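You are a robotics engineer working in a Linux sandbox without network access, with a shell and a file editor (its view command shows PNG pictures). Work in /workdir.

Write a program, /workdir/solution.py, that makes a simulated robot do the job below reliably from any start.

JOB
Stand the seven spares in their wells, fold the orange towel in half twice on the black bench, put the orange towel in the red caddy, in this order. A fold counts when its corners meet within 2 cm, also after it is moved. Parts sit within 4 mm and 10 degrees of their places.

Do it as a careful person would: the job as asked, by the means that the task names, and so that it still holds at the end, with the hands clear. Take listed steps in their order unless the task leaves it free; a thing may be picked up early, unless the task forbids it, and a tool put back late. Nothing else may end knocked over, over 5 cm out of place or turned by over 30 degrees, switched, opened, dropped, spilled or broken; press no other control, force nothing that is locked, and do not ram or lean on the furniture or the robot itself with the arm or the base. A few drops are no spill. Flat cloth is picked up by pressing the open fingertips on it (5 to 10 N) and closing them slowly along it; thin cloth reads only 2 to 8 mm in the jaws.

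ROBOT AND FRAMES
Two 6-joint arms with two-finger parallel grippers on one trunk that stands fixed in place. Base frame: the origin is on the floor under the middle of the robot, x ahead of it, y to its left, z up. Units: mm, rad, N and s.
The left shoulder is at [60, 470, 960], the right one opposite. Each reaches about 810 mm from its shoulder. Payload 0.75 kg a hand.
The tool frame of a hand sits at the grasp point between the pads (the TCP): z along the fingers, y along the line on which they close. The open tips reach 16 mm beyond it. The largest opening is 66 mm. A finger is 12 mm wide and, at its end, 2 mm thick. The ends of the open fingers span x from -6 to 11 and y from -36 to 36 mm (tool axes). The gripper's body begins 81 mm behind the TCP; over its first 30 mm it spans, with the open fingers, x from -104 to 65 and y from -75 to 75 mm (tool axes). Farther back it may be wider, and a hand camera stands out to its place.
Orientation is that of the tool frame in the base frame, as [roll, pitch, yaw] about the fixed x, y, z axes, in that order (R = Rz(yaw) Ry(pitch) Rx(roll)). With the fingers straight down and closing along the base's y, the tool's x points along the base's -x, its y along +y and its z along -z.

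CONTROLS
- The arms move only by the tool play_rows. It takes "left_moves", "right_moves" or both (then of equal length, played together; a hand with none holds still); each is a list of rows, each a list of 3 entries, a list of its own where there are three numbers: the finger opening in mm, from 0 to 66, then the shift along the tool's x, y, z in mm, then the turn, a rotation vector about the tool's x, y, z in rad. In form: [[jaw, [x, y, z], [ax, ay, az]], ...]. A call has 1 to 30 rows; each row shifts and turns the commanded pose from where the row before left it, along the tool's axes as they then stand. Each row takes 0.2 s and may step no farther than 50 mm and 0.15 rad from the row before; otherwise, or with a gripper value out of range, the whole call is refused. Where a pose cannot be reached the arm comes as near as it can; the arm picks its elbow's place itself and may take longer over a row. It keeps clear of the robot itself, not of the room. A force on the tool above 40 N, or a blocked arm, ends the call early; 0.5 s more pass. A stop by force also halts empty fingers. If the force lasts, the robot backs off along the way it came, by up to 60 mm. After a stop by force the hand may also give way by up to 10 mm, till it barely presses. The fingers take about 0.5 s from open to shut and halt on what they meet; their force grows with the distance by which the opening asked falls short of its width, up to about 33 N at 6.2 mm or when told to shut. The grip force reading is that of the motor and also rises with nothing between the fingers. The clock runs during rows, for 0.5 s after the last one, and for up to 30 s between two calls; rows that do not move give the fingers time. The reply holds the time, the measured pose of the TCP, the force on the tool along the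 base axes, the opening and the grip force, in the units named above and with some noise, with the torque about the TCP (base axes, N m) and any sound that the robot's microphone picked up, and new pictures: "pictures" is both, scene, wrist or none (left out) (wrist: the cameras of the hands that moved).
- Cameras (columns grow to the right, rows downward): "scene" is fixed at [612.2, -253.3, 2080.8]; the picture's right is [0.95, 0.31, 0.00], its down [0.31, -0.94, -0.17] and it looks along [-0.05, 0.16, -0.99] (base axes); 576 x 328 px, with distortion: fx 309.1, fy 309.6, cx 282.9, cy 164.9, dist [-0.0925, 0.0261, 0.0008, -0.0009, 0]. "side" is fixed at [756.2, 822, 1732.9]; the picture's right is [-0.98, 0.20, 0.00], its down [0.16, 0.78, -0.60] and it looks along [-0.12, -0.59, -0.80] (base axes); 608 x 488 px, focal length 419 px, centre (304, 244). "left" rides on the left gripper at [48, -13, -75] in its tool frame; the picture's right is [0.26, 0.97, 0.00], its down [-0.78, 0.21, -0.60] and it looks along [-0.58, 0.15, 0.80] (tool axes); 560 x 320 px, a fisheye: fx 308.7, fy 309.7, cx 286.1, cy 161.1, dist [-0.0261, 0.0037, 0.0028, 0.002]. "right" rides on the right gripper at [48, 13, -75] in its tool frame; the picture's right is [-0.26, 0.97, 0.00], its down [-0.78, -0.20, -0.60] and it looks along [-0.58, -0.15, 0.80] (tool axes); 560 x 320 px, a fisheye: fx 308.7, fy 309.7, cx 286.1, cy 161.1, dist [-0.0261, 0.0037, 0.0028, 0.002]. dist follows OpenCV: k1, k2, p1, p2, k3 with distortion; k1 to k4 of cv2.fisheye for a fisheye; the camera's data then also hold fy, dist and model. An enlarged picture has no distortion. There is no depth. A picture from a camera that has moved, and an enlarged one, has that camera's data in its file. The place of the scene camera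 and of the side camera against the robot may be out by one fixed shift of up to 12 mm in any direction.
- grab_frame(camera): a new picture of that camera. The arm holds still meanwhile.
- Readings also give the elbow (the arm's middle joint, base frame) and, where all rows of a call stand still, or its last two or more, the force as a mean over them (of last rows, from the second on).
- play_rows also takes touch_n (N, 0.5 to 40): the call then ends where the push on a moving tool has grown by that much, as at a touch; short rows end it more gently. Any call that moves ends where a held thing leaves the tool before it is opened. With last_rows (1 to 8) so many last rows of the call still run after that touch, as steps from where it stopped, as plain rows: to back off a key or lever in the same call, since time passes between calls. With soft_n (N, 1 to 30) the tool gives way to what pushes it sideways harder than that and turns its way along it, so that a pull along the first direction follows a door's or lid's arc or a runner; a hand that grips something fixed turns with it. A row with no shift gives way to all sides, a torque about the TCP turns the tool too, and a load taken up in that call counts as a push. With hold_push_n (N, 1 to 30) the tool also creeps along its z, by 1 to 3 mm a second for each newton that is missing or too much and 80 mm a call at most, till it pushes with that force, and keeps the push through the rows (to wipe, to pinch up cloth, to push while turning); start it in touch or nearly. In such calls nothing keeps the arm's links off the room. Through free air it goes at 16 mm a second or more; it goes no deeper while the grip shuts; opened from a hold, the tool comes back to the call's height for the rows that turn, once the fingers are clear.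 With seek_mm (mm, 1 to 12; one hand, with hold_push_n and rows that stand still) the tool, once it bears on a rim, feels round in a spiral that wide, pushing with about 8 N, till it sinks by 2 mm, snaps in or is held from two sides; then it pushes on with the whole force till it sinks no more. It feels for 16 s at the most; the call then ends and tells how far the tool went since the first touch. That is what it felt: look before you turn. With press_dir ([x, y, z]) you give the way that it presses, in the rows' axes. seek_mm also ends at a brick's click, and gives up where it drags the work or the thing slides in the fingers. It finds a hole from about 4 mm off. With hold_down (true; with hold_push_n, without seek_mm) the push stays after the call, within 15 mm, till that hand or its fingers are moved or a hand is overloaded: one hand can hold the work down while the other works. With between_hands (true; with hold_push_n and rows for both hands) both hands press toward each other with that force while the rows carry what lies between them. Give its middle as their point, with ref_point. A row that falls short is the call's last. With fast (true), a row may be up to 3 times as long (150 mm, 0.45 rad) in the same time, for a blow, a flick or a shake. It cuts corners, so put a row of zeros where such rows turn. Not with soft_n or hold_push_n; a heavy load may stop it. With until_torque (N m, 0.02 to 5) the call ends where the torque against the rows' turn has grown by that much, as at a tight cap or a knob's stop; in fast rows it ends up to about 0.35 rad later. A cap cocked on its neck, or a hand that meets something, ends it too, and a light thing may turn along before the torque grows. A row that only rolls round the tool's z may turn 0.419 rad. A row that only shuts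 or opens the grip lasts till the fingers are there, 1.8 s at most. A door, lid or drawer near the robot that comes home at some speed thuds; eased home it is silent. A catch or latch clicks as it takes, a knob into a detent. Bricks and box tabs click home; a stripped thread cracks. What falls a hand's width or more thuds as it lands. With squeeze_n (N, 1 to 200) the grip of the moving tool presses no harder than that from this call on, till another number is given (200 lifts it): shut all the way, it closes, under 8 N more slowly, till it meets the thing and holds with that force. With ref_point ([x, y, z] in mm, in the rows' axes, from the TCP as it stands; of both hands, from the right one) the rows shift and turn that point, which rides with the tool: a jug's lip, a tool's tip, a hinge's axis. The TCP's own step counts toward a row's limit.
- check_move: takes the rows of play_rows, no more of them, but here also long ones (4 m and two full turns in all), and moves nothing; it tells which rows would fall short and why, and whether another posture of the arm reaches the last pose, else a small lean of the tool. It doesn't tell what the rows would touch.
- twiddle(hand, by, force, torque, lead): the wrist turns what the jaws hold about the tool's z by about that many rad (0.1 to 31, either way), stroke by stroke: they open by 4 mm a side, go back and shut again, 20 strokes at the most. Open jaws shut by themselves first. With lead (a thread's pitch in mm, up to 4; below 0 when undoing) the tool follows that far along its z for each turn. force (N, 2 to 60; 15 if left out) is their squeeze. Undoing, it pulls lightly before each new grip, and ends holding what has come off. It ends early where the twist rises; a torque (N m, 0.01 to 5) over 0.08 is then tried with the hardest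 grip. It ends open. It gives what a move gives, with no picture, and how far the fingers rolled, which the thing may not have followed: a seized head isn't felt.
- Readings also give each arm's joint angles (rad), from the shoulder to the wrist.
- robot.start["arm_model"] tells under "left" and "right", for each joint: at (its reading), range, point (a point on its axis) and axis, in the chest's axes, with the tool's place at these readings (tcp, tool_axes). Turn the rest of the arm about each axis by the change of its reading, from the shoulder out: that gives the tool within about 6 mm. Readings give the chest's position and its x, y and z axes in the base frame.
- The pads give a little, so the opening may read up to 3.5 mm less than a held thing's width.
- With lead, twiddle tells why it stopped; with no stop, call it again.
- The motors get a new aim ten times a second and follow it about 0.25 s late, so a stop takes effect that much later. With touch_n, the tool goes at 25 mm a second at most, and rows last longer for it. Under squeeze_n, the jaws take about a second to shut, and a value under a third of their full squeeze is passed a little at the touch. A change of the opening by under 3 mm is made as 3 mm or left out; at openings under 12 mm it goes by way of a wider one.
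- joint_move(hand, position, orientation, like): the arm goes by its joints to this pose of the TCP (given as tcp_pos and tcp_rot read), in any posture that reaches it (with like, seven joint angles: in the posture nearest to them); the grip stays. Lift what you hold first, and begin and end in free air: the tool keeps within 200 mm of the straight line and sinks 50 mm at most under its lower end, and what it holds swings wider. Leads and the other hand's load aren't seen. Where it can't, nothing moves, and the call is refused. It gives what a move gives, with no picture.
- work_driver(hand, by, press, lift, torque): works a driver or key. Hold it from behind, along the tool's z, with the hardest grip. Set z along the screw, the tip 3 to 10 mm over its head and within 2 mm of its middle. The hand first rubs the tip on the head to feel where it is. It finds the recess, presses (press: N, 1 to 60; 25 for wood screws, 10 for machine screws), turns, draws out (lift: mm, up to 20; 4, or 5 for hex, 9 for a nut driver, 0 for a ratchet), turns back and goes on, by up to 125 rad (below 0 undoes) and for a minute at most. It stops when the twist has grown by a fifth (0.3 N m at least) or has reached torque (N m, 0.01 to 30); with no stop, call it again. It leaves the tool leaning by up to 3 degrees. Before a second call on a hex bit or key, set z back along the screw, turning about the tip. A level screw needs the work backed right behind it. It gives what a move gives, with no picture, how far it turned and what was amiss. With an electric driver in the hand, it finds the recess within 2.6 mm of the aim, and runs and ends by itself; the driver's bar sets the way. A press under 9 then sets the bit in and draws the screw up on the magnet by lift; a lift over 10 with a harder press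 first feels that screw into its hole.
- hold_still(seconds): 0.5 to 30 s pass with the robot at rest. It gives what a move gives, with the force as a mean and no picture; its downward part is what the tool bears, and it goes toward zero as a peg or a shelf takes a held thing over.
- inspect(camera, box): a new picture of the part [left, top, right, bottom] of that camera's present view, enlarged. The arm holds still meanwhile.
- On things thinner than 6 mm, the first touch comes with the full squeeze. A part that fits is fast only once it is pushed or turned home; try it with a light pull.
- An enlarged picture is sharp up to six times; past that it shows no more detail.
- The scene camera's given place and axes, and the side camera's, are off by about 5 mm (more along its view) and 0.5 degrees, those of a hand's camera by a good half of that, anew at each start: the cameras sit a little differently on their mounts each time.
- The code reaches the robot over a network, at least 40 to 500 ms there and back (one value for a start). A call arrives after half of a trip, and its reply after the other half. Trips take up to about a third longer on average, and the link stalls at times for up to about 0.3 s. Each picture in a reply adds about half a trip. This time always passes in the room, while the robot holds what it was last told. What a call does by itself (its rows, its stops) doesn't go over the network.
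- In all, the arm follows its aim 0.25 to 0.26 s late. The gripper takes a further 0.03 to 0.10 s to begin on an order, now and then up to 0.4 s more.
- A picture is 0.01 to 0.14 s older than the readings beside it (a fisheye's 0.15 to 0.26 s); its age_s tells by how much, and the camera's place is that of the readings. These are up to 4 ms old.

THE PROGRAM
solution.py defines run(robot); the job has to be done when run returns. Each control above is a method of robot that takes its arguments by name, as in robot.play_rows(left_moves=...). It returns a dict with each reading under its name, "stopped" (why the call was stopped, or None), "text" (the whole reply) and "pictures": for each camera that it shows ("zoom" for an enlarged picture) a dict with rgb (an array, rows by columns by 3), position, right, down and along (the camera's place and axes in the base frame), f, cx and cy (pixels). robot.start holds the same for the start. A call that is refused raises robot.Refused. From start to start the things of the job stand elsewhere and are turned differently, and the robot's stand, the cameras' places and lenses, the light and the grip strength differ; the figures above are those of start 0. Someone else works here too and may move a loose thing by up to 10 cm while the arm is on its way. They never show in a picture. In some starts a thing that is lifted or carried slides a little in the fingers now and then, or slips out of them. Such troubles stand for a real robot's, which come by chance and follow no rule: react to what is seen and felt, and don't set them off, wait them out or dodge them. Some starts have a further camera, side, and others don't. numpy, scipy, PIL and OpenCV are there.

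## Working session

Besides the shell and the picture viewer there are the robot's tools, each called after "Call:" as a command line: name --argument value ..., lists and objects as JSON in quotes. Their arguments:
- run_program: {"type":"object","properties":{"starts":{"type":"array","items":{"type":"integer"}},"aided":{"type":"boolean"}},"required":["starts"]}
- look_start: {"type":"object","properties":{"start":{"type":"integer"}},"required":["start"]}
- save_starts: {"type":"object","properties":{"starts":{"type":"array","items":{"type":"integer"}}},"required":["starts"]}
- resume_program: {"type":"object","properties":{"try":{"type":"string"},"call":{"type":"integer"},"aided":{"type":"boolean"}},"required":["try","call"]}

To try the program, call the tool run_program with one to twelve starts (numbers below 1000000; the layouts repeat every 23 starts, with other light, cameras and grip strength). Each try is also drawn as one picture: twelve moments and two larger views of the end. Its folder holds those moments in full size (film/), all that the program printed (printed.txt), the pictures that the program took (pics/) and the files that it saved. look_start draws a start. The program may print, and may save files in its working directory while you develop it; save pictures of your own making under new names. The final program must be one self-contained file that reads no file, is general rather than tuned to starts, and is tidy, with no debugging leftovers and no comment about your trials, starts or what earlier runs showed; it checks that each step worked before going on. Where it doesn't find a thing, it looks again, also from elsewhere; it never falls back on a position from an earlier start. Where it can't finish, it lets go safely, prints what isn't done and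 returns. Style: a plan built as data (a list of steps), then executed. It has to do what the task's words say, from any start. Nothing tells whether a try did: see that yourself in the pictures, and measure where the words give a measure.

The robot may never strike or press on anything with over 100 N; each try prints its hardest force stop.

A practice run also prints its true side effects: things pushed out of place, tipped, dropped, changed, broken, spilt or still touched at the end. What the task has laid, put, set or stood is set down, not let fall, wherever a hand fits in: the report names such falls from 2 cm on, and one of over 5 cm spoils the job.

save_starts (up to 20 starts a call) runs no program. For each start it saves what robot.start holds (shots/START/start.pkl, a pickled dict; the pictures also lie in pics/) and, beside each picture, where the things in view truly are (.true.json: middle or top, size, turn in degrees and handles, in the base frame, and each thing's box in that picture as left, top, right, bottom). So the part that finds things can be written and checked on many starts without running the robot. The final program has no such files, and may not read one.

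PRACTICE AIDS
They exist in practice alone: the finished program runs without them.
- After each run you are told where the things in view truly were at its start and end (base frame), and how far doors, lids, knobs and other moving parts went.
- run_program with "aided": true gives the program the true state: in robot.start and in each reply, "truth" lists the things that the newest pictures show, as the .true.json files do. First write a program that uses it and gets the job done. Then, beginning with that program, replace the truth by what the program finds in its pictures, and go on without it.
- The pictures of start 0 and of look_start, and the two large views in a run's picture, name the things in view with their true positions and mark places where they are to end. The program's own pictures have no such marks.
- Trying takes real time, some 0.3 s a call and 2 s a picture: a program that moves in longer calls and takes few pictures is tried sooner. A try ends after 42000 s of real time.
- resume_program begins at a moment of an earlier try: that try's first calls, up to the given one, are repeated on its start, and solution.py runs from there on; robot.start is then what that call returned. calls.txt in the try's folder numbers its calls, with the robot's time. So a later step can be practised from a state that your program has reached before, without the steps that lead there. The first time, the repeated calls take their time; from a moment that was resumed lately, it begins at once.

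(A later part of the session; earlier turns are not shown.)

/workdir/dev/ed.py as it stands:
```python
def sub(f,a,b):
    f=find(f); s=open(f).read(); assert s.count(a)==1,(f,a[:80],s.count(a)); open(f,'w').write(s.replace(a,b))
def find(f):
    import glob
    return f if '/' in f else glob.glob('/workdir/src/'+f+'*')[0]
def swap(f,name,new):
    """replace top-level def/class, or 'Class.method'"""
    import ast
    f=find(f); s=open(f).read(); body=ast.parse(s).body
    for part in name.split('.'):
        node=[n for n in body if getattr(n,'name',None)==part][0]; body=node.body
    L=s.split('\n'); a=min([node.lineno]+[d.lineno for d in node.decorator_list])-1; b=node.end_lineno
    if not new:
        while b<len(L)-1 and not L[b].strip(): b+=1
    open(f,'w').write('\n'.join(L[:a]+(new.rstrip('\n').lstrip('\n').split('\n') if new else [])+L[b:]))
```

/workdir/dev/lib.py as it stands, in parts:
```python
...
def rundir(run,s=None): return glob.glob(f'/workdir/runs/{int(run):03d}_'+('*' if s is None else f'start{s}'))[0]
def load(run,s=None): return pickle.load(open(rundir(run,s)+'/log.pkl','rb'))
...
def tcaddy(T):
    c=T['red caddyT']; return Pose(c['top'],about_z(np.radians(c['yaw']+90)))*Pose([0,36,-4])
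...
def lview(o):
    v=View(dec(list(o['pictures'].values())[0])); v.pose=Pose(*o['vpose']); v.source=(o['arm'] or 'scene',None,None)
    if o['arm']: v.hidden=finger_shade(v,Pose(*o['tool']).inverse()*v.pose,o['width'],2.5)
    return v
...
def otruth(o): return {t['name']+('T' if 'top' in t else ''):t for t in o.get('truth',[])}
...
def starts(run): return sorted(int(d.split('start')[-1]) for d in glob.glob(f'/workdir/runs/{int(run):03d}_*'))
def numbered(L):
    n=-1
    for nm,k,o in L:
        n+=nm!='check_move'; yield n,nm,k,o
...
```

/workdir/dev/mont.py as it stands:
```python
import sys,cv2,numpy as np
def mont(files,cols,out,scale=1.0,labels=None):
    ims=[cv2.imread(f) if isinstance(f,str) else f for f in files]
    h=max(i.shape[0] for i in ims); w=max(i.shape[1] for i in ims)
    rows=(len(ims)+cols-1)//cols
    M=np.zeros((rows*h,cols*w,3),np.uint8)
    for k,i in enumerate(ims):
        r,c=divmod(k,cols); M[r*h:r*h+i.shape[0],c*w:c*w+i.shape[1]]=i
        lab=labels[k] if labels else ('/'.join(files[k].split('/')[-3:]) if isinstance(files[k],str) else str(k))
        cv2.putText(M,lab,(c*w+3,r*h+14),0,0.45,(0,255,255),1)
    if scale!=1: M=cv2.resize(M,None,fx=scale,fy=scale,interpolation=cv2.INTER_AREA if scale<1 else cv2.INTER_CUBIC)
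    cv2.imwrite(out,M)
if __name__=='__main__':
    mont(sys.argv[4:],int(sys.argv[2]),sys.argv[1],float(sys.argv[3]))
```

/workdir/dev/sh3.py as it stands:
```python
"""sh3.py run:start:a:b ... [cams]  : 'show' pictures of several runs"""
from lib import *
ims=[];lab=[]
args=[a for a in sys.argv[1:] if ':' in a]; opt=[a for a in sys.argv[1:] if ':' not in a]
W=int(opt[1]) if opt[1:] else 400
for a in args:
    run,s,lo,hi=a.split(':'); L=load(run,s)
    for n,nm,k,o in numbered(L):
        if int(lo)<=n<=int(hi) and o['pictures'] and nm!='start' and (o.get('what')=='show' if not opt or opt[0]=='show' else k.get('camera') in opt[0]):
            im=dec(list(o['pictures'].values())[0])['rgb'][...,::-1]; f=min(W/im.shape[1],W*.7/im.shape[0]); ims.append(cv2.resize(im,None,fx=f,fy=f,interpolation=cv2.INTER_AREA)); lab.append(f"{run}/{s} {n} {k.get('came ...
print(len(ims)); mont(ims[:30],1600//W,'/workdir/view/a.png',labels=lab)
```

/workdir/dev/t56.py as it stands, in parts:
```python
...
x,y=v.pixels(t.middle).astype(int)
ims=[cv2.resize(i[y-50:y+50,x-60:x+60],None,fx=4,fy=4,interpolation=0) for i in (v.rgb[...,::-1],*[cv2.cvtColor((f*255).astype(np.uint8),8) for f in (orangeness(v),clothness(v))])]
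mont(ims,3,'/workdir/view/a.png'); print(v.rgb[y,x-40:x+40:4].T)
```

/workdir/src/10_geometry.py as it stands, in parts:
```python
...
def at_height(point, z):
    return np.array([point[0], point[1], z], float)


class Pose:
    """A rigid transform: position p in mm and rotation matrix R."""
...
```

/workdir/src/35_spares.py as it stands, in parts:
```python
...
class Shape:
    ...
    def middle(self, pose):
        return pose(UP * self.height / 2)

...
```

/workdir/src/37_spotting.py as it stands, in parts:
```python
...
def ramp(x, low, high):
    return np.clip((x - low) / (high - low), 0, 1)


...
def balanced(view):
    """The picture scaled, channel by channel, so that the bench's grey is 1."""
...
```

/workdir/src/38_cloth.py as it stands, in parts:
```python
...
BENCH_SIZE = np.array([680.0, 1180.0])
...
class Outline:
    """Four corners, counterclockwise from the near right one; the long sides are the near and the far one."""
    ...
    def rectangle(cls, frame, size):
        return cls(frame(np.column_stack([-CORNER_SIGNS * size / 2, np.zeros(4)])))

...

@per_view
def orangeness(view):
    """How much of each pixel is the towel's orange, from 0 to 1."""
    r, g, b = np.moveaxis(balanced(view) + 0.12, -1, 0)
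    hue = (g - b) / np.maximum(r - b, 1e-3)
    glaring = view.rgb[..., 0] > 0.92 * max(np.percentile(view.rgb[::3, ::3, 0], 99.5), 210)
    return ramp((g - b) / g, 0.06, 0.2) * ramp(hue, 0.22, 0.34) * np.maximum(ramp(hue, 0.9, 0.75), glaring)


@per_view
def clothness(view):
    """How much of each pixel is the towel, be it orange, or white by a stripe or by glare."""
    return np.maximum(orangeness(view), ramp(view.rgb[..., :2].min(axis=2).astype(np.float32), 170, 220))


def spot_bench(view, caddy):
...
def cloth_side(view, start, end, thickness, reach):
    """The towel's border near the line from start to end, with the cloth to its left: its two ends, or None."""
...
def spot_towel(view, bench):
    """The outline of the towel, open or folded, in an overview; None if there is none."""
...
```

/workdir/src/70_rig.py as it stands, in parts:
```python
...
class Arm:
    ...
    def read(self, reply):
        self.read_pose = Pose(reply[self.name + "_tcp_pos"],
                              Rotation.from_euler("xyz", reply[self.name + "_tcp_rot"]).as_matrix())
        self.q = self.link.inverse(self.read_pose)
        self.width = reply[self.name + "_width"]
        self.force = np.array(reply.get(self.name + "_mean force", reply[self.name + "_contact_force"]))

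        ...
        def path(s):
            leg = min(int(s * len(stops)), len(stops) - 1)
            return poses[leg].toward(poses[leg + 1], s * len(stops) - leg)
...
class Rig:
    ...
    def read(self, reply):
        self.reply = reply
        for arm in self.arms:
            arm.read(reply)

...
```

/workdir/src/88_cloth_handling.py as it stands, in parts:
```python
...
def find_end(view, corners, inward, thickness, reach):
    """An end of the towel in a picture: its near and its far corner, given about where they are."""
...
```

View /workdir/view/a.png

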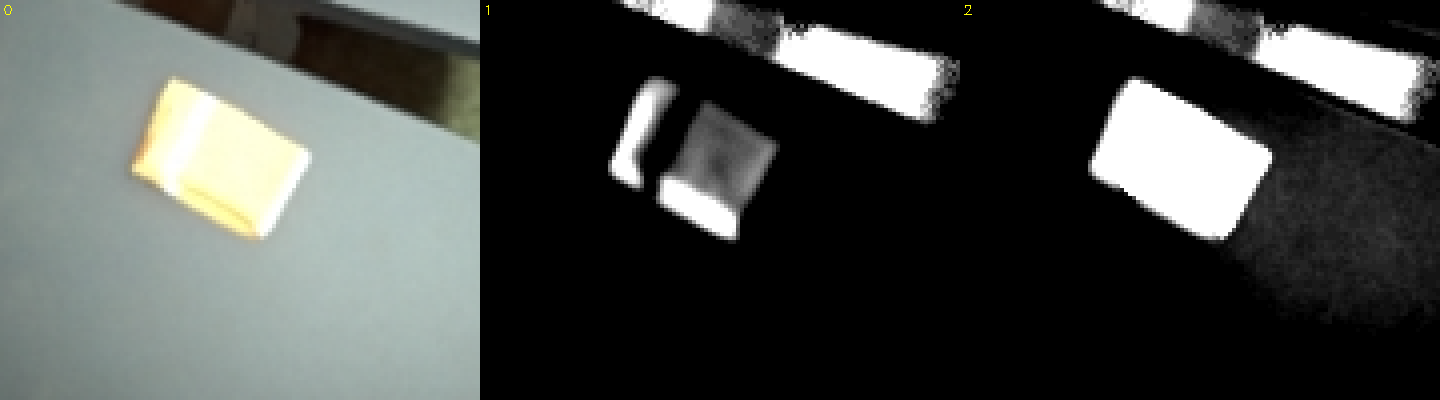

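```bash
cd /workdir/dev; cat > t57.py <<'E'
"""collect towel pictures"""
from lib import *
D=[]
for d in sorted(glob.glob('/workdir/runs/0[3-9]*')):
    if not os.path.exists(d+'/log.pkl'): continue
    L=pickle.load(open(d+'/log.pkl','rb')); last=None; prev=None; le=None
    for n,nm,k,o in numbered(L):
        if 'corners' in o and len(o['corners'])==4 and 'vpose' in prev and prev.get('arm') is None:
            if last is None or np.abs(last-o['corners']).max()>5: D.append(('towel',d[14:],n,prev,o))
            last=o['corners']
        if 'corners' in o and len(o['corners'])==2 and last is not None:
            if le is None or np.abs(le-o['corners']).max()>5: D.append(('end',d[14:],n,last,o))
            le=o['corners']
        prev=o
print(collections.Counter(x[0] for x in D)); pickle.dump(D,open('/tmp/towels.pkl','wb'))
E
python3 t57.py; cat > t58.py <<'E'
from lib import *
import lib
lib.tag=lambda **k:None; lib.note=lambda *a:None
D=pickle.load(open('/tmp/towels.pkl','rb')); part=int(sys.argv[1]); E=[]
for kind,run,n,a,o in D[part::2]:
    if kind=='towel':
        old=Outline(o['corners']); T=otruth(a)
        if 'red caddyT' not in T: continue
        top=Outline.rectangle(Pose(at_height(tcaddy(T)([136,359,0]),old.middle[2]),tcaddy(T).R),BENCH_SIZE)
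        r=[spot_towel(lview(x),top) for x in (a,o)]
        e=[np.abs(t.corners-old.corners).max() if t else 999 for t in r]
        if e[0]>12 or e[1]>3: print(run,n,np.round(e),[t and (round(t.length),t.widths.round(),t.misfit) for t in r])
    else:
        t=Outline(a); c=o['corners']; inward=max((s*x for x in(t.along,t.across) for s in(1,-1)),key=lambda x:x@(t.middle-c.mean(0)))
        th=4*round(1e5/t.length/t.widths[0])
        if o['arm'] is None: inward=t.along
        try: e=np.abs(find_end(lview(o),c+[3,-3,0],inward,th,16)-c).max()
        except Mishap: e=99
        if e>3: print(run,n,'end',o['arm'],round(e,1))
E
export OMP_NUM_THREADS=1 OPENBLAS_NUM_THREADS=1; time (python3 t58.py 0 & python3 t58.py 1; wait) | sort
python3 - <<'E'
from ed import *
swap('38','orangeness','''
@per_view
def exposure(view):
    """The picture's red and green, as parts of the most that it shows of each."""
    return view.rgb[..., :2] / np.maximum(np.percentile(view.rgb[::3, ::3, :2], 99.8, axis=(0, 1)), 210).astype(np.float32)


@per_view
def orangeness(view):
    """How much of each pixel is the towel's orange, which glare makes a pale yellow, from 0 to 1."""
    r, g, b = np.moveaxis(balanced(view) + 0.12, -1, 0)
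    hue, glaring = (g - b) / np.maximum(r - b, 1e-3), exposure(view) > 0.92
    return (ramp((g - b) / g * (1 + 0.6 * glaring.all(axis=2)), 0.06, 0.2) * ramp(hue, 0.22, 0.34)
            * np.maximum(ramp(hue, 0.9, 0.75), glaring[..., 0]))
''')
sub('38','ramp(view.rgb[..., :2].min(axis=2).astype(np.float32), 170, 220)','ramp(exposure(view).min(axis=2), 0.78, 0.9)')
E
echo NEW; (python3 t58.py 0 & python3 t58.py 1; wait) | sort
```

```text
Counter({'towel': 144, 'end': 113})
030_start49 38 [14.  1.] [(409, array([259., 259.]), 592.0), (404, array([256., 238.]), 548.0)]
030_start49 6 [13.  1.] [(408, array([258., 258.]), 488.0), (404, array([256., 238.]), 552.0)]
030_start5 38 [13.  1.] [(414, array([261., 261.]), 252.0), (405, array([258., 239.]), 0.0)]
030_start50 214 [55.  0.] [(278, array([261., 261.]), 17088.0), (289, array([262., 208.]), 15584.0)]
030_start50 341 [24. 19.] [(380, array([263., 263.]), 15648.0), (360, array([264., 222.]), 9200.0)]
030_start50 38 [14.  1.] [(413, array([260., 260.]), 244.0), (404, array([256., 238.]), 8.0)]
030_start50 6 [13.  1.] [(414, array([260., 260.]), 232.0), (404, array([256., 238.]), 0.0)]
030_start52 6 [13.  1.] [(412, array([261., 261.]), 288.0), (404, array([256., 238.]), 0.0)]
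030_start56 37 [13.  4.] [(407, array([254., 254.]), 152.0), (402, array([254., 236.]), 8.0)]
030_start57 38 [13.  1.] [(416, array([261., 261.]), 244.0), (404, array([257., 239.]), 0.0)]
030_start57 6 [13.  0.] [(417, array([262., 262.]), 336.0), (405, array([257., 239.]), 0.0)]
030_start61 38 [17.  0.] [(416, array([262., 262.]), 580.0), (404, array([258., 239.]), 20.0)]
030_start61 6 [14.  0.] [(414, array([262., 262.]), 408.0), (405, array([258., 239.]), 40.0)]
030_start8 7 [12.  1.] [(414, array([264., 255.]), 168.0), (404, array([256., 239.]), 0.0)]
030_start9 6 [13.  1.] [(407, array([258., 250.]), 400.0), (403, array([255., 237.]), 0.0)]
033_start57 3 [12.  0.] [(417, array([262., 262.]), 360.0), (404, array([257., 239.]), 12.0)]
033_start57 73 [186. 187.] [(213, array([152., 152.]), 3732.0), (200, array([122., 123.]), 2436.0)]
034_start57 28 [21.  9.] [(214, array([145., 145.]), 420.0), (203, array([130., 135.]), 364.0)]
036_start57 28 [15.  9.] [(213, array([148., 148.]), 84.0), (200, array([139., 132.]), 96.0)]
037_start57 27 [11.  7.] [(209, array([142., 142.]), 64.0), (201, array([128., 131.]), 228.0)]
037_start57 40 [11.  7.] [(207, array([142., 142.]), 112.0), (198, array([128., 131.]), 284.0)]
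037_start57 70 [6. 3.] [(199, array([133., 133.]), 88.0), (190, array([124., 129.]), 84.0)]
038_start57 3 [11.  7.] [(207, array([143., 143.]), 88.0), (198, array([128., 131.]), 296.0)]
039_start57 3 [10.  7.] [(206, array([142., 142.]), 64.0), (198, array([128., 131.]), 288.0)]
040_start57 3 [10.  7.] [(206, array([142., 142.]), 64.0), (198, array([128., 131.]), 288.0)]
041_start57 29 [13.  5.] [(200, array([133., 131.]), 72.0), (191, array([123., 134.]), 8.0)]
041_start57 3 [10.  7.] [(206, array([142., 142.]), 64.0), (198, array([128., 131.]), 288.0)]
042_start57 3 [10.  7.] [(206, array([142., 142.]), 64.0), (198, array([128., 131.]), 288.0)]
043_start57 3 [10.  7.] [(206, array([142., 142.]), 64.0), (198, array([128., 131.]), 288.0)]
044_start57 3 [10.  7.] [(206, array([142., 142.]), 64.0), (198, array([128., 131.]), 288.0)]
045_start57 27 [10.  6.] [(211, array([147., 147.]), 48.0), (200, array([134., 134.]), 0.0)]
046_start115 537 end left 3.8
046_start115 560 [23. 20.] [(208, array([171., 171.]), 2264.0), (195, array([150., 142.]), 280.0)]
046_start115 6 [13.  0.] [(415, array([262., 262.]), 860.0), (405, array([258., 239.]), 8.0)]
046_start128 45 [15.  1.] [(425, array([260., 260.]), 3908.0), (406, array([258., 240.]), 2648.0)]
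046_start128 6 [14.  0.] [(424, array([261., 261.]), 3784.0), (407, array([258., 241.]), 2660.0)]
046_start128 619 end left 6.5
046_start128 670 [13.  8.] [(208, array([147., 147.]), 12.0), (202, array([136., 134.]), 56.0)]
046_start128 704 [6. 6.] [(197, array([128., 128.]), 0.0), (197, array([132., 129.]), 12.0)]
046_start128 717 [6. 6.] [(194, array([127., 127.]), 0.0), (194, array([132., 129.]), 8.0)]
046_start129 39 [15.  0.] [(422, array([262., 253.]), 1684.0), (404, array([256., 238.]), 512.0)]
046_start129 6 [15.  0.] [(425, array([262., 250.]), 1724.0), (405, array([256., 239.]), 360.0)]
046_start47 105 [14.  8.] [(409, array([251., 251.]), 4076.0), (400, array([253., 234.]), 8.0)]
046_start47 133 [16.  7.] [(408, array([251., 251.]), 5516.0), (395, array([247., 238.]), 328.0)]
046_start47 168 [12.  6.] [(408, array([252., 252.]), 4096.0), (400, array([253., 235.]), 8.0)]
046_start47 360 [14.  6.] [(410, array([251., 251.]), 4204.0), (400, array([253., 235.]), 0.0)]
046_start47 423 [15.  7.] [(410, array([251., 251.]), 3980.0), (400, array([253., 235.]), 0.0)]
046_start47 511 [16.  7.] [(410, array([251., 251.]), 4060.0), (395, array([246., 238.]), 896.0)]
046_start47 593 [16.  7.] [(410, array([251., 251.]), 4068.0), (395, array([246., 238.]), 976.0)]
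046_start47 6 [13.  1.] [(411, array([251., 251.]), 4292.0), (401, array([254., 235.]), 0.0)]
046_start47 626 [16.  8.] [(410, array([251., 251.]), 3936.0), (400, array([253., 234.]), 8.0)]
047_start115 3 [13.  0.] [(415, array([263., 263.]), 776.0), (405, array([258., 239.]), 12.0)]
047_start115 5 end left 4.1
048_start115 3 [14.  0.] [(414, array([263., 263.]), 924.0), (405, array([258., 239.]), 12.0)]
049_start115 3 [14.  0.] [(414, array([263., 263.]), 924.0), (405, array([258., 239.]), 12.0)]
050_start115 3 [14.  0.] [(414, array([263., 263.]), 924.0), (405, array([258., 239.]), 12.0)]
050_start115 5 end left 4.5
051_start115 3 [14.  0.] [(414, array([263., 263.]), 924.0), (405, array([258., 239.]), 12.0)]
051_start115 5 end left 4.5
052_start115 3 [14.  0.] [(414, array([263., 263.]), 924.0), (405, array([258., 239.]), 12.0)]
052_start115 5 end left 4.5
053_start115 3 [14.  0.] [(414, array([263., 263.]), 924.0), (405, array([258., 239.]), 12.0)]
053_start115 5 end left 4.5
054_start115 3 [14.  0.] [(414, array([263., 263.]), 924.0), (405, array([258., 239.]), 12.0)]
055_start115 3 [14.  0.] [(414, array([263., 263.]), 924.0), (405, array([258., 239.]), 12.0)]
056_start115 27 [12.  0.] [(414, array([142., 142.]), 856.0), (402, array([130., 130.]), 120.0)]
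056_start115 3 [14.  0.] [(414, array([263., 263.]), 924.0), (405, array([258., 239.]), 12.0)]
057_start115 3 [14.  0.] [(414, array([263., 263.]), 924.0), (405, array([258., 239.]), 12.0)]
058_start115 3 [14.  0.] [(414, array([263., 263.]), 924.0), (405, array([258., 239.]), 12.0)]
059_start115 3 [13.  0.] [(415, array([263., 263.]), 856.0), (405, array([258., 239.]), 12.0)]
060_start121 37 [13.  0.] [(409, array([257., 257.]), 1408.0), (403, array([256., 237.]), 0.0)]
060_start121 575 [37.  0.] [(367, array([132., 134.]), 3060.0), (402, array([129., 130.]), 0.0)]
060_start122 6 [13.  0.] [(413, array([260., 254.]), 416.0), (406, array([257., 240.]), 0.0)]
060_start125 37 [13.  0.] [(411, array([258., 253.]), 420.0), (404, array([256., 238.]), 0.0)]
060_start125 6 [13.  0.] [(410, array([258., 253.]), 324.0), (404, array([256., 238.]), 0.0)]
060_start127 39 [18.  0.] [(415, array([259., 259.]), 8680.0), (403, array([256., 237.]), 4.0)]
060_start127 543 [86.  1.] [(319, array([137., 137.]), 5300.0), (400, array([130., 127.]), 0.0)]
060_start127 570 [100.   0.] [(90, array([84., 84.]), 14316.0), (203, array([138., 139.]), 12.0)]
060_start127 583 [147.   0.] [(88, array([86., 86.]), 13640.0), (200, array([139., 138.]), 176.0)]
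060_start127 588 end right 99
060_start127 604 end right 3.0
060_start129 37 [16.  0.] [(422, array([262., 255.]), 1824.0), (404, array([256., 238.]), 504.0)]
060_start129 596 [12.  0.] [(208, array([157., 154.]), 136.0), (202, array([147., 137.]), 120.0)]
060_start129 6 [15.  0.] [(425, array([262., 250.]), 1752.0), (405, array([256., 239.]), 360.0)]
060_start131 38 [22.  0.] [(419, array([270., 270.]), 1744.0), (404, array([256., 239.]), 0.0)]
060_start131 541 [18.  0.] [(216, array([152., 152.]), 260.0), (203, array([137., 134.]), 0.0)]
060_start131 6 [22.  0.] [(419, array([269., 269.]), 1648.0), (405, array([257., 239.]), 0.0)]
060_start133 38 [14.  0.] [(420, array([266., 266.]), 1252.0), (405, array([258., 240.]), 784.0)]
060_start133 548 [20.  0.] [(213, array([152., 152.]), 168.0), (200, array([140., 133.]), 32.0)]
060_start133 552 end right 4.8
060_start133 561 [17.  0.] [(210, array([152., 152.]), 252.0), (195, array([141., 133.]), 28.0)]
060_start133 6 [14.  0.] [(421, array([265., 265.]), 1444.0), (405, array([258., 239.]), 668.0)]
060_start5 38 [15.  0.] [(414, array([262., 262.]), 616.0), (405, array([258., 239.]), 0.0)]
060_start5 802 [12.  0.] [(215, array([149., 149.]), 128.0), (202, array([145., 133.]), 148.0)]
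060_start50 38 [14.  0.] [(413, array([260., 260.]), 292.0), (404, array([256., 238.]), 0.0)]
060_start50 571 [14.  0.] [(211, array([143., 143.]), 124.0), (201, array([135., 127.]), 0.0)]
060_start50 6 [14.  0.] [(412, array([260., 260.]), 248.0), (404, array([256., 238.]), 0.0)]
060_start50 616 [16.  0.] [(206, array([128., 128.]), 336.0), (200, array([125., 128.]), 0.0)]
NEW
030_start46 37 [13.  0.] [(406, array([254., 254.]), 680.0), (402, array([254., 236.]), 0.0)]
030_start46 6 [14.  0.] [(406, array([255., 255.]), 804.0), (403, array([254., 237.]), 0.0)]
030_start49 38 [14.  1.] [(409, array([259., 259.]), 592.0), (404, array([256., 238.]), 516.0)]
030_start49 6 [13.  1.] [(408, array([258., 258.]), 484.0), (404, array([257., 238.]), 528.0)]
030_start5 38 [13.  1.] [(414, array([261., 261.]), 296.0), (405, array([258., 239.]), 0.0)]
030_start50 214 [55.  0.] [(278, array([261., 261.]), 17080.0), (289, array([262., 208.]), 15564.0)]
030_start50 341 [24. 18.] [(380, array([263., 263.]), 15716.0), (359, array([264., 222.]), 9180.0)]
030_start50 38 [14.  1.] [(413, array([260., 260.]), 252.0), (404, array([256., 238.]), 8.0)]
030_start50 6 [13.  1.] [(414, array([260., 260.]), 248.0), (404, array([256., 238.]), 0.0)]
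030_start52 6 [13.  1.] [(412, array([261., 261.]), 396.0), (404, array([256., 238.]), 0.0)]
030_start56 37 [16.  4.] [(409, array([253., 253.]), 820.0), (401, array([255., 235.]), 0.0)]
030_start57 38 [13.  0.] [(416, array([261., 261.]), 248.0), (404, array([257., 239.]), 0.0)]
030_start57 6 [13.  0.] [(417, array([262., 262.]), 348.0), (405, array([257., 239.]), 0.0)]
030_start61 38 [17.  0.] [(416, array([262., 262.]), 512.0), (404, array([257., 239.]), 0.0)]
030_start61 6 [14.  0.] [(414, array([262., 262.]), 336.0), (405, array([258., 239.]), 0.0)]
030_start8 7 [12.  1.] [(414, array([264., 255.]), 200.0), (404, array([256., 239.]), 0.0)]
030_start9 6 [13.  1.] [(407, array([258., 250.]), 432.0), (403, array([255., 237.]), 0.0)]
033_start57 3 [12.  0.] [(417, array([262., 262.]), 424.0), (404, array([257., 239.]), 12.0)]
033_start57 73 [186. 187.] [(213, array([152., 152.]), 3736.0), (200, array([122., 123.]), 2436.0)]
034_start57 28 [21.  9.] [(213, array([145., 145.]), 448.0), (203, array([130., 135.]), 364.0)]
036_start57 28 [14.  9.] [(209, array([148., 148.]), 40.0), (200, array([139., 132.]), 96.0)]
037_start57 27 [11.  7.] [(209, array([142., 142.]), 116.0), (201, array([128., 131.]), 228.0)]
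037_start57 40 [11.  7.] [(207, array([142., 142.]), 112.0), (198, array([128., 131.]), 284.0)]
038_start57 3 [11.  7.] [(207, array([143., 143.]), 108.0), (198, array([128., 131.]), 296.0)]
039_start57 3 [10.  7.] [(206, array([142., 142.]), 64.0), (198, array([128., 131.]), 288.0)]
040_start57 3 [10.  7.] [(206, array([142., 142.]), 64.0), (198, array([128., 131.]), 288.0)]
041_start57 3 [10.  7.] [(206, array([142., 142.]), 64.0), (198, array([128., 131.]), 288.0)]
042_start57 3 [10.  7.] [(206, array([142., 142.]), 64.0), (198, array([128., 131.]), 288.0)]
043_start57 3 [10.  7.] [(206, array([142., 142.]), 64.0), (198, array([128., 131.]), 288.0)]
044_start57 3 [10.  7.] [(206, array([142., 142.]), 64.0), (198, array([128., 131.]), 288.0)]
045_start57 27 [10.  6.] [(211, array([147., 147.]), 48.0), (200, array([134., 134.]), 0.0)]
046_start115 537 end left 3.8
046_start115 560 [22. 20.] [(207, array([171., 171.]), 2180.0), (195, array([150., 142.]), 280.0)]
046_start115 6 [13.  0.] [(415, array([262., 262.]), 852.0), (405, array([258., 239.]), 8.0)]
046_start128 45 [15.  0.] [(425, array([260., 260.]), 3908.0), (406, array([258., 240.]), 2648.0)]
046_start128 6 [14.  0.] [(424, array([261., 261.]), 3788.0), (407, array([258., 241.]), 2660.0)]
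046_start128 619 end left 7.2
046_start128 670 [11.  8.] [(207, array([147., 147.]), 8.0), (201, array([136., 134.]), 56.0)]
046_start129 39 [15.  0.] [(422, array([262., 254.]), 1680.0), (404, array([256., 238.]), 0.0)]
046_start129 6 [15.  0.] [(425, array([262., 251.]), 1692.0), (405, array([256., 239.]), 0.0)]
046_start47 105 [10.  7.] [(405, array([250., 250.]), 104.0), (400, array([253., 234.]), 0.0)]
046_start47 133 [17.  7.] [(406, array([250., 250.]), 100.0), (395, array([246., 238.]), 352.0)]
046_start47 168 [9. 7.] [(405, array([249., 249.]), 8.0), (400, array([253., 234.]), 0.0)]
046_start47 360 [10.  7.] [(406, array([249., 249.]), 0.0), (400, array([253., 234.]), 0.0)]
046_start47 423 [11.  8.] [(406, array([250., 250.]), 44.0), (400, array([253., 234.]), 0.0)]
046_start47 511 [16.  7.] [(406, array([249., 249.]), 32.0), (395, array([246., 238.]), 896.0)]
046_start47 593 [16.  7.] [(406, array([250., 250.]), 36.0), (395, array([246., 238.]), 976.0)]
046_start47 626 [11.  7.] [(407, array([250., 250.]), 172.0), (400, array([253., 234.]), 0.0)]
047_start115 3 [13.  0.] [(415, array([263., 263.]), 768.0), (405, array([258., 239.]), 12.0)]
047_start115 5 end left 4.7
048_start115 3 [14.  0.] [(414, array([263., 263.]), 924.0), (405, array([258., 239.]), 12.0)]
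048_start115 8 end right 99
049_start115 3 [14.  0.] [(414, array([263., 263.]), 924.0), (405, array([258., 239.]), 12.0)]
050_start115 3 [14.  0.] [(414, array([263., 263.]), 924.0), (405, array([258., 239.]), 12.0)]
050_start115 5 end left 3.9
051_start115 3 [14.  0.] [(414, array([263., 263.]), 924.0), (405, array([258., 239.]), 12.0)]
051_start115 5 end left 3.9
052_start115 3 [14.  0.] [(414, array([263., 263.]), 924.0), (405, array([258., 239.]), 12.0)]
052_start115 5 end left 3.9
053_start115 3 [14.  0.] [(414, array([263., 263.]), 924.0), (405, array([258., 239.]), 12.0)]
053_start115 5 end left 3.9
054_start115 3 [14.  0.] [(414, array([263., 263.]), 924.0), (405, array([258., 239.]), 12.0)]
055_start115 3 [14.  0.] [(414, array([263., 263.]), 924.0), (405, array([258., 239.]), 12.0)]
056_start115 27 [12.  0.] [(414, array([142., 142.]), 904.0), (402, array([130., 130.]), 120.0)]
056_start115 3 [14.  0.] [(414, array([263., 263.]), 924.0), (405, array([258., 239.]), 12.0)]
057_start115 3 [14.  0.] [(414, array([263., 263.]), 924.0), (405, array([258., 239.]), 12.0)]
058_start115 3 [14.  0.] [(414, array([263., 263.]), 924.0), (405, array([258., 239.]), 12.0)]
059_start115 3 [13.  0.] [(415, array([263., 263.]), 856.0), (405, array([258., 239.]), 12.0)]
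060_start121 37 [13.  0.] [(407, array([257., 257.]), 488.0), (403, array([256., 237.]), 0.0)]
060_start122 6 [13.  0.] [(413, array([260., 254.]), 428.0), (406, array([257., 240.]), 0.0)]
060_start122 697 [13.  0.] [(207, array([149., 149.]), 160.0), (200, array([142., 135.]), 184.0)]
060_start125 37 [13.  0.] [(411, array([258., 253.]), 440.0), (404, array([256., 238.]), 0.0)]
060_start125 6 [13.  0.] [(410, array([258., 253.]), 344.0), (404, array([256., 238.]), 0.0)]
060_start125 616 [10.  4.] [(195, array([122., 126.]), 0.0), (192, array([117., 129.]), 8.0)]
060_start125 629 [7. 4.] [(191, array([121., 128.]), 0.0), (190, array([116., 130.]), 4.0)]
060_start127 39 [15.  0.] [(412, array([257., 257.]), 588.0), (403, array([256., 237.]), 0.0)]
060_start127 570 [21.  0.] [(214, array([149., 149.]), 264.0), (203, array([138., 139.]), 12.0)]
060_start127 583 [14.  0.] [(209, array([149., 149.]), 228.0), (200, array([138., 138.]), 176.0)]
060_start127 588 end right 9.6
060_start129 37 [16.  0.] [(422, array([262., 255.]), 1808.0), (404, array([256., 238.]), 0.0)]
060_start129 6 [16.  0.] [(425, array([262., 250.]), 1760.0), (405, array([257., 239.]), 0.0)]
060_start131 38 [22.  0.] [(419, array([270., 270.]), 1676.0), (404, array([256., 239.]), 0.0)]
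060_start131 541 [18.  0.] [(216, array([152., 152.]), 208.0), (203, array([138., 134.]), 0.0)]
060_start131 6 [22.  0.] [(419, array([269., 269.]), 1620.0), (405, array([257., 239.]), 0.0)]
060_start133 38 [17.  0.] [(420, array([266., 266.]), 1276.0), (405, array([258., 239.]), 748.0)]
060_start133 548 [19.  0.] [(212, array([152., 152.]), 208.0), (200, array([140., 133.]), 32.0)]
060_start133 552 end right 4.8
060_start133 561 [17.  0.] [(208, array([152., 152.]), 292.0), (195, array([142., 133.]), 28.0)]
060_start133 6 [14.  0.] [(421, array([265., 265.]), 1452.0), (405, array([258., 239.]), 648.0)]
060_start5 802 [12.  0.] [(209, array([149., 149.]), 116.0), (201, array([145., 134.]), 148.0)]
060_start50 38 [14.  0.] [(413, array([260., 260.]), 296.0), (404, array([256., 238.]), 0.0)]
060_start50 571 [14.  0.] [(211, array([143., 143.]), 124.0), (201, array([135., 127.]), 0.0)]
060_start50 6 [14.  0.] [(412, array([260., 260.]), 292.0), (404, array([256., 238.]), 0.0)]
060_start50 616 [16.  0.] [(204, array([128., 128.]), 336.0), (200, array([125., 128.]), 0.0)]
real	0m21.355s
user	0m39.958s
sys	0m1.569s
```

```bash
cd /workdir; for s in 125 50; do echo "== $s"; sed -n '/STEP square the towel.s corners in/,$p' runs/060_start$s/notes.txt | grep -E "TRUE|true in|stagger|squared" | cut -d' ' -f2- | uniq | cut -c1-110; done; for s in 121 122 125 127 131 133 50; do grep -A1 squared runs/060_start$s/notes.txt | head -2 | cut -d' ' -f2- | tr '\n' ' '; echo; done
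```

```text
== 125
TRUE ((426 -314 11) (423 -315 5) (431 -316 23) (418 -319 19)) 0.26 gaps (3 13 8 9 5 6)
stagger 12.00 0.00
squared 17.00 [-2.4  1.3 -0.9]
true in tool ((-9 20 16) (-4 18 20) (-17 13 -17) (-9 17 8)) 0.00
TRUE ((428 -311 11) (427 -312 5) (434 -313 24) (422 -318 19)) 0.26 gaps (1 13 7 9 6 8)
stagger 8.50 0.00
squared 13.50 [-1.1  0.9 -1.5]
true in tool ((-11 19 14) (-4 17 19) (-17 12 -13) (-9 14 7)) 0.00
TRUE ((428 -311 11) (428 -311 5) (435 -313 26) (422 -318 18)) 0.26 gaps (0 14 7 9 7 9)
stagger 8.50 0.00
squared 13.50 [-1.3  0.2 -0.6]
true in tool ((-8 19 15) (1 19 20) (-17 13 -13) (-8 13 9)) 0.00
TRUE ((428 -311 11) (426 -311 5) (434 -314 25) (422 -319 18)) 0.26 gaps (2 13 9 10 7 9)
stagger 8.50 0.00
== 50
TRUE ((356 -329 11) (355 -331 5) (356 -325 22) (339 -335 18)) 0.26 gaps (2 20 6 18 4 16)
stagger 13.50 0.00
squared 18.50 [-0.6 -1.8 -1. ]
true in tool ((-5 14 15) (-1 11 19) (-17 14 -21) (-6 9 6)) 0.00
TRUE ((356 -328 10) (355 -331 5) (356 -325 22) (342 -336 18)) 0.26 gaps (3 18 6 16 3 14)
stagger 11.50 0.00
squared 16.50 [ 0.2 -1.1  1.3]
true in tool ((-3 12 16) (3 10 21) (-15 12 -20) (-5 8 8)) 0.00
TRUE ((357 -328 10) (355 -331 5) (357 -324 22) (344 -337 19)) 0.26 gaps (4 18 7 16 4 13)
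stagger 11.00 0.00
squared 16.00 [ 2.2 -0.6  0.3]
true in tool ((-3 12 14) (4 10 20) (-16 12 -22) (-11 3 2)) 0.00
TRUE ((357 -328 10) (355 -331 5) (357 -324 22) (345 -337 22)) 0.26 gaps (4 18 7 15 4 12)
stagger 11.00 0.00
squared 18.50 [-0.8 -1.9 -0.7] true in tool ((-8 18 14) (-2 14 21) (-14 26 -2) (-9 22 8)) 0.00 
squared 14.50 [-0.7 -0.4 -0.6] true in tool ((-3 12 14) (6 11 20) (-6 17 3) (-2 15 7)) 0.00 
squared 18.00 [ 1.4 -1.8  0.5] true in tool ((-8 18 12) (-6 15 17) (-14 19 -3) (-10 17 6)) 0.00 
squared 22.00 [-1.5 -1.7 -0.7] true in tool ((-6 8 15) (6 -1 19) (-16 16 -16) (-9 15 10)) 0.00 
squared 21.50 [ 0.1 -2.9 -2.6] true in tool ((-7 5 10) (-5 1 16) (-12 8 -3) (-8 7 4)) 0.00 
squared 21.50 [-1.2 -0.5 -0.8] true in tool ((-9 15 13) (8 11 19) (-20 17 -20) (-13 16 9)) 0.00 
squared 20.50 [ 1.  -1.9 -3.9] true in tool ((-8 15 12) (-6 5 17) (-22 15 -27) (-8 12 6)) 0.00 
```

```bash
cd /workdir; for s in 125 50 122; do echo "== $s"; sed -n '/STEP put the/,/STEP square/p' runs/060_start$s/notes.txt | grep -E "TRUE|true in|stagger|squared" | cut -c1-110; done; cd dev; python3 sh3.py 60:50:596:616 60:125:596:616 show 400
```

```text
== 125
[587] TRUE ((311 36 6) (315 34 1) (310 39 19) (313 29 15)) 0.27 gaps (4 10 7 7 3 5)
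[596] true in tool ((39 -33 -10) (36 -38 -7) (40 -19 -12) (37 -25 -20)) 66.00
[599] true in tool ((38 -11 -10) (34 -17 -6) (41 6 -13) (38 1 -22)) 9.20
[603] true in tool ((36 -14 -9) (31 -19 -8) (37 6 -14) (35 2 -25)) 8.70
[607] true in tool ((36 -13 -10) (32 -18 -8) (37 5 -15) (35 0 -26)) 9.20
[610] true in tool ((37 -23 -1) (34 -28 3) (34 -11 -12) (31 -19 -18)) 44.00
[616] TRUE ((426 -314 11) (423 -315 5) (431 -316 23) (418 -319 19)) 0.26 gaps (3 13 8 9 5 6)
== 50
[587] TRUE ((315 34 6) (324 32 1) (313 35 21) (316 19 13)) 0.27 gaps (9 16 11 15 2 15)
[596] true in tool ((32 -30 -1) (25 -35 2) (35 -18 -7) (29 -27 -21)) 65.80
[599] true in tool ((31 -6 -5) (24 -7 -2) (36 5 -9) (29 -2 -24)) 9.00
[603] true in tool ((30 -11 -6) (25 -12 -4) (35 0 -11) (27 -6 -26)) 8.50
[607] true in tool ((29 -10 -6) (25 -12 -4) (33 1 -11) (26 -6 -25)) 8.80
[610] true in tool ((27 -25 2) (24 -26 8) (30 -17 -11) (20 -26 -22)) 43.80
[616] TRUE ((356 -329 11) (355 -331 5) (356 -325 22) (339 -335 18)) 0.26 gaps (2 20 6 18 4 16)
== 122
[702] TRUE ((318 29 6) (325 26 1) (313 35 17) (310 22 12)) 0.28 gaps (8 13 15 11 8 16)
[711] true in tool ((34 -29 -9) (29 -34 -4) (40 -17 -11) (40 -23 -20)) 65.30
[714] true in tool ((35 -6 -9) (28 -7 -5) (41 7 -10) (42 -1 -20)) 8.90
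[718] true in tool ((29 -9 -9) (25 -11 -7) (31 9 -11) (34 -5 -22)) 8.90
[722] true in tool ((28 -10 -9) (25 -12 -6) (31 7 -12) (33 -5 -23)) 9.20
[725] true in tool ((24 -21 -7) (22 -26 -4) (30 -12 -20) (26 -20 -27)) 43.90
[731] TRUE ((328 -349 10) (326 -350 5) (330 -343 22) (317 -345 17)) 0.28 gaps (2 13 8 12 6 10)
22
```

View /workdir/view/a.png

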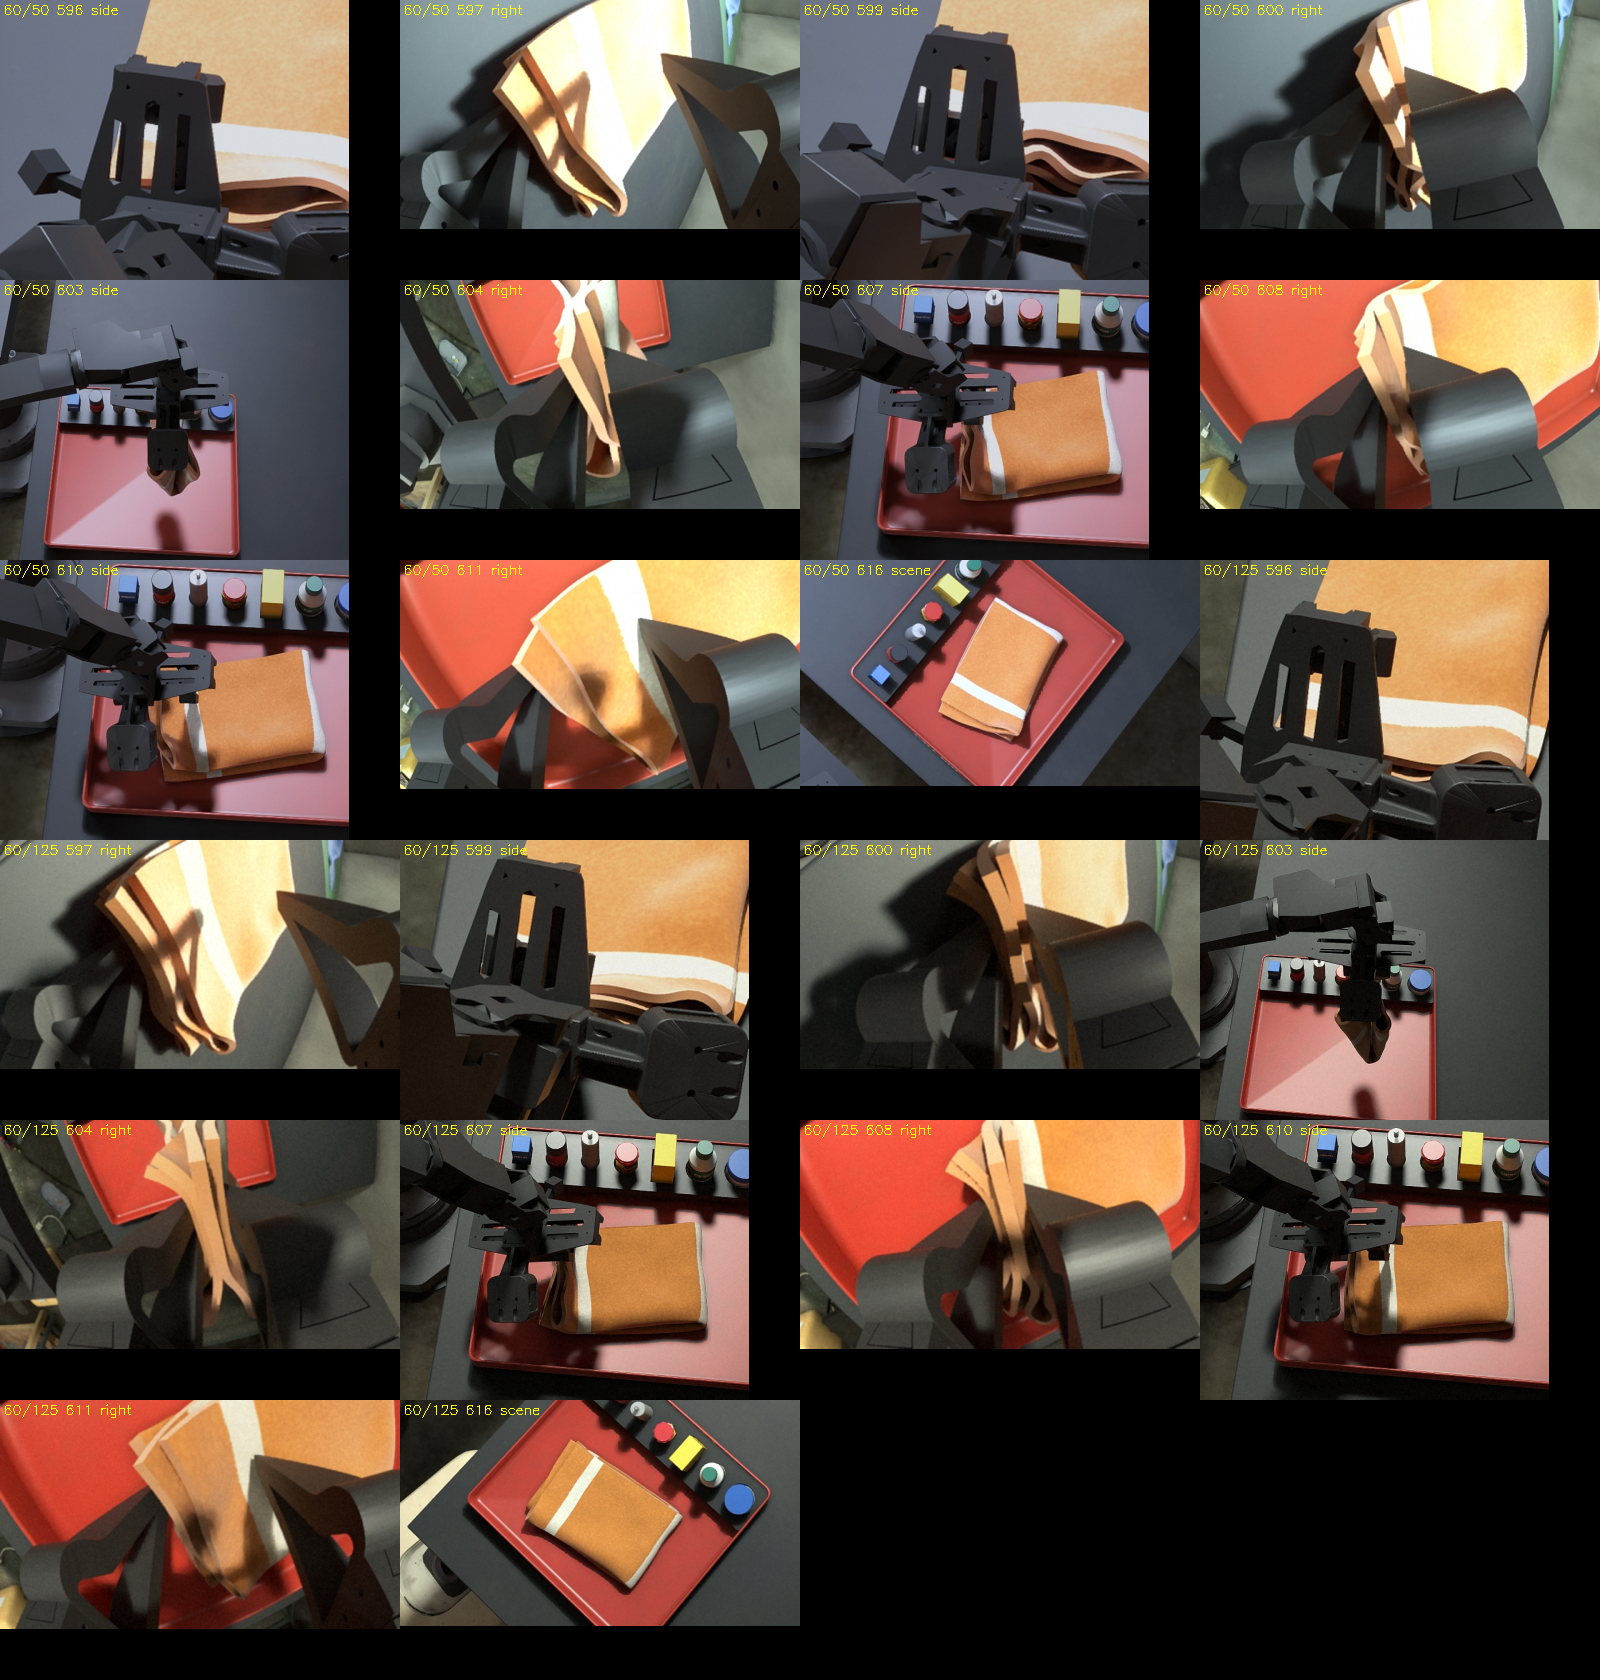

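```bash
cd /workdir/dev; cat > t59.py <<'E'
from lib import *
import lib
lib.tag=lambda **k:None; lib.note=lambda *a:None
for s in starts(60):
    L=load(60,s); N=open(rundir(60,s)+'/notes.txt').read(); O={n:o for n,nm,k,o in numbered(L)}
    for m in re.finditer(r'\[(\d+)\] scoop in',N):
        n=int(m[1]); c=[O[i]['corners'] for i in range(n-8,n) if len(O[i].get('corners',[]))==2][-1]; t=Outline([O[i]['corners'] for i in range(n-20,n) if len(O[i].get('corners',[]))==4][-1])
        o=[O[i] for i in(n+1,n+2) if O[i].get('arm')][0]; inward=t.along*(1 if o['arm']=='right' else -1); v=lview(o)
        side=np.sign(np.cross(t.across,inward)[2]); near=c[0]
        e=cloth_side(v,*(near+34*inward,near+6*inward)[::int(side)],8 if side<0 else 16,14)
        tc=lambda o:np.array(otruth(o)['orange towel']['own_corners'])[slice(2,4) if side<0 else slice(4)]@t.across
        print(s,o['arm'],e and ((np.array(e)-near)@t.across).round(1),'true',round(tc(o).min()-tc(O[n-6]).min(),1))
E
python3 t59.py
```

```text
5 left [-10.4  -9.2] true -7.7
50 left [8.5 4.3] true 0.9
50 right [ 5.1 15.2] true -0.1
121 left [3.8 0.1] true 2.2
122 left [4.3 1. ] true 1.1
122 right [ 3.  11.8] true 1.2
125 left [8.5 4.2] true 2.6
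125 right [4.5 8.1] true 2.0
127 left [ 0.1 -0.6] true -1.7
129 left [6.2 1.7] true 1.7
131 left [3.1 1.1] true -0.7
133 left [7.3 4.1] true -0.7
```

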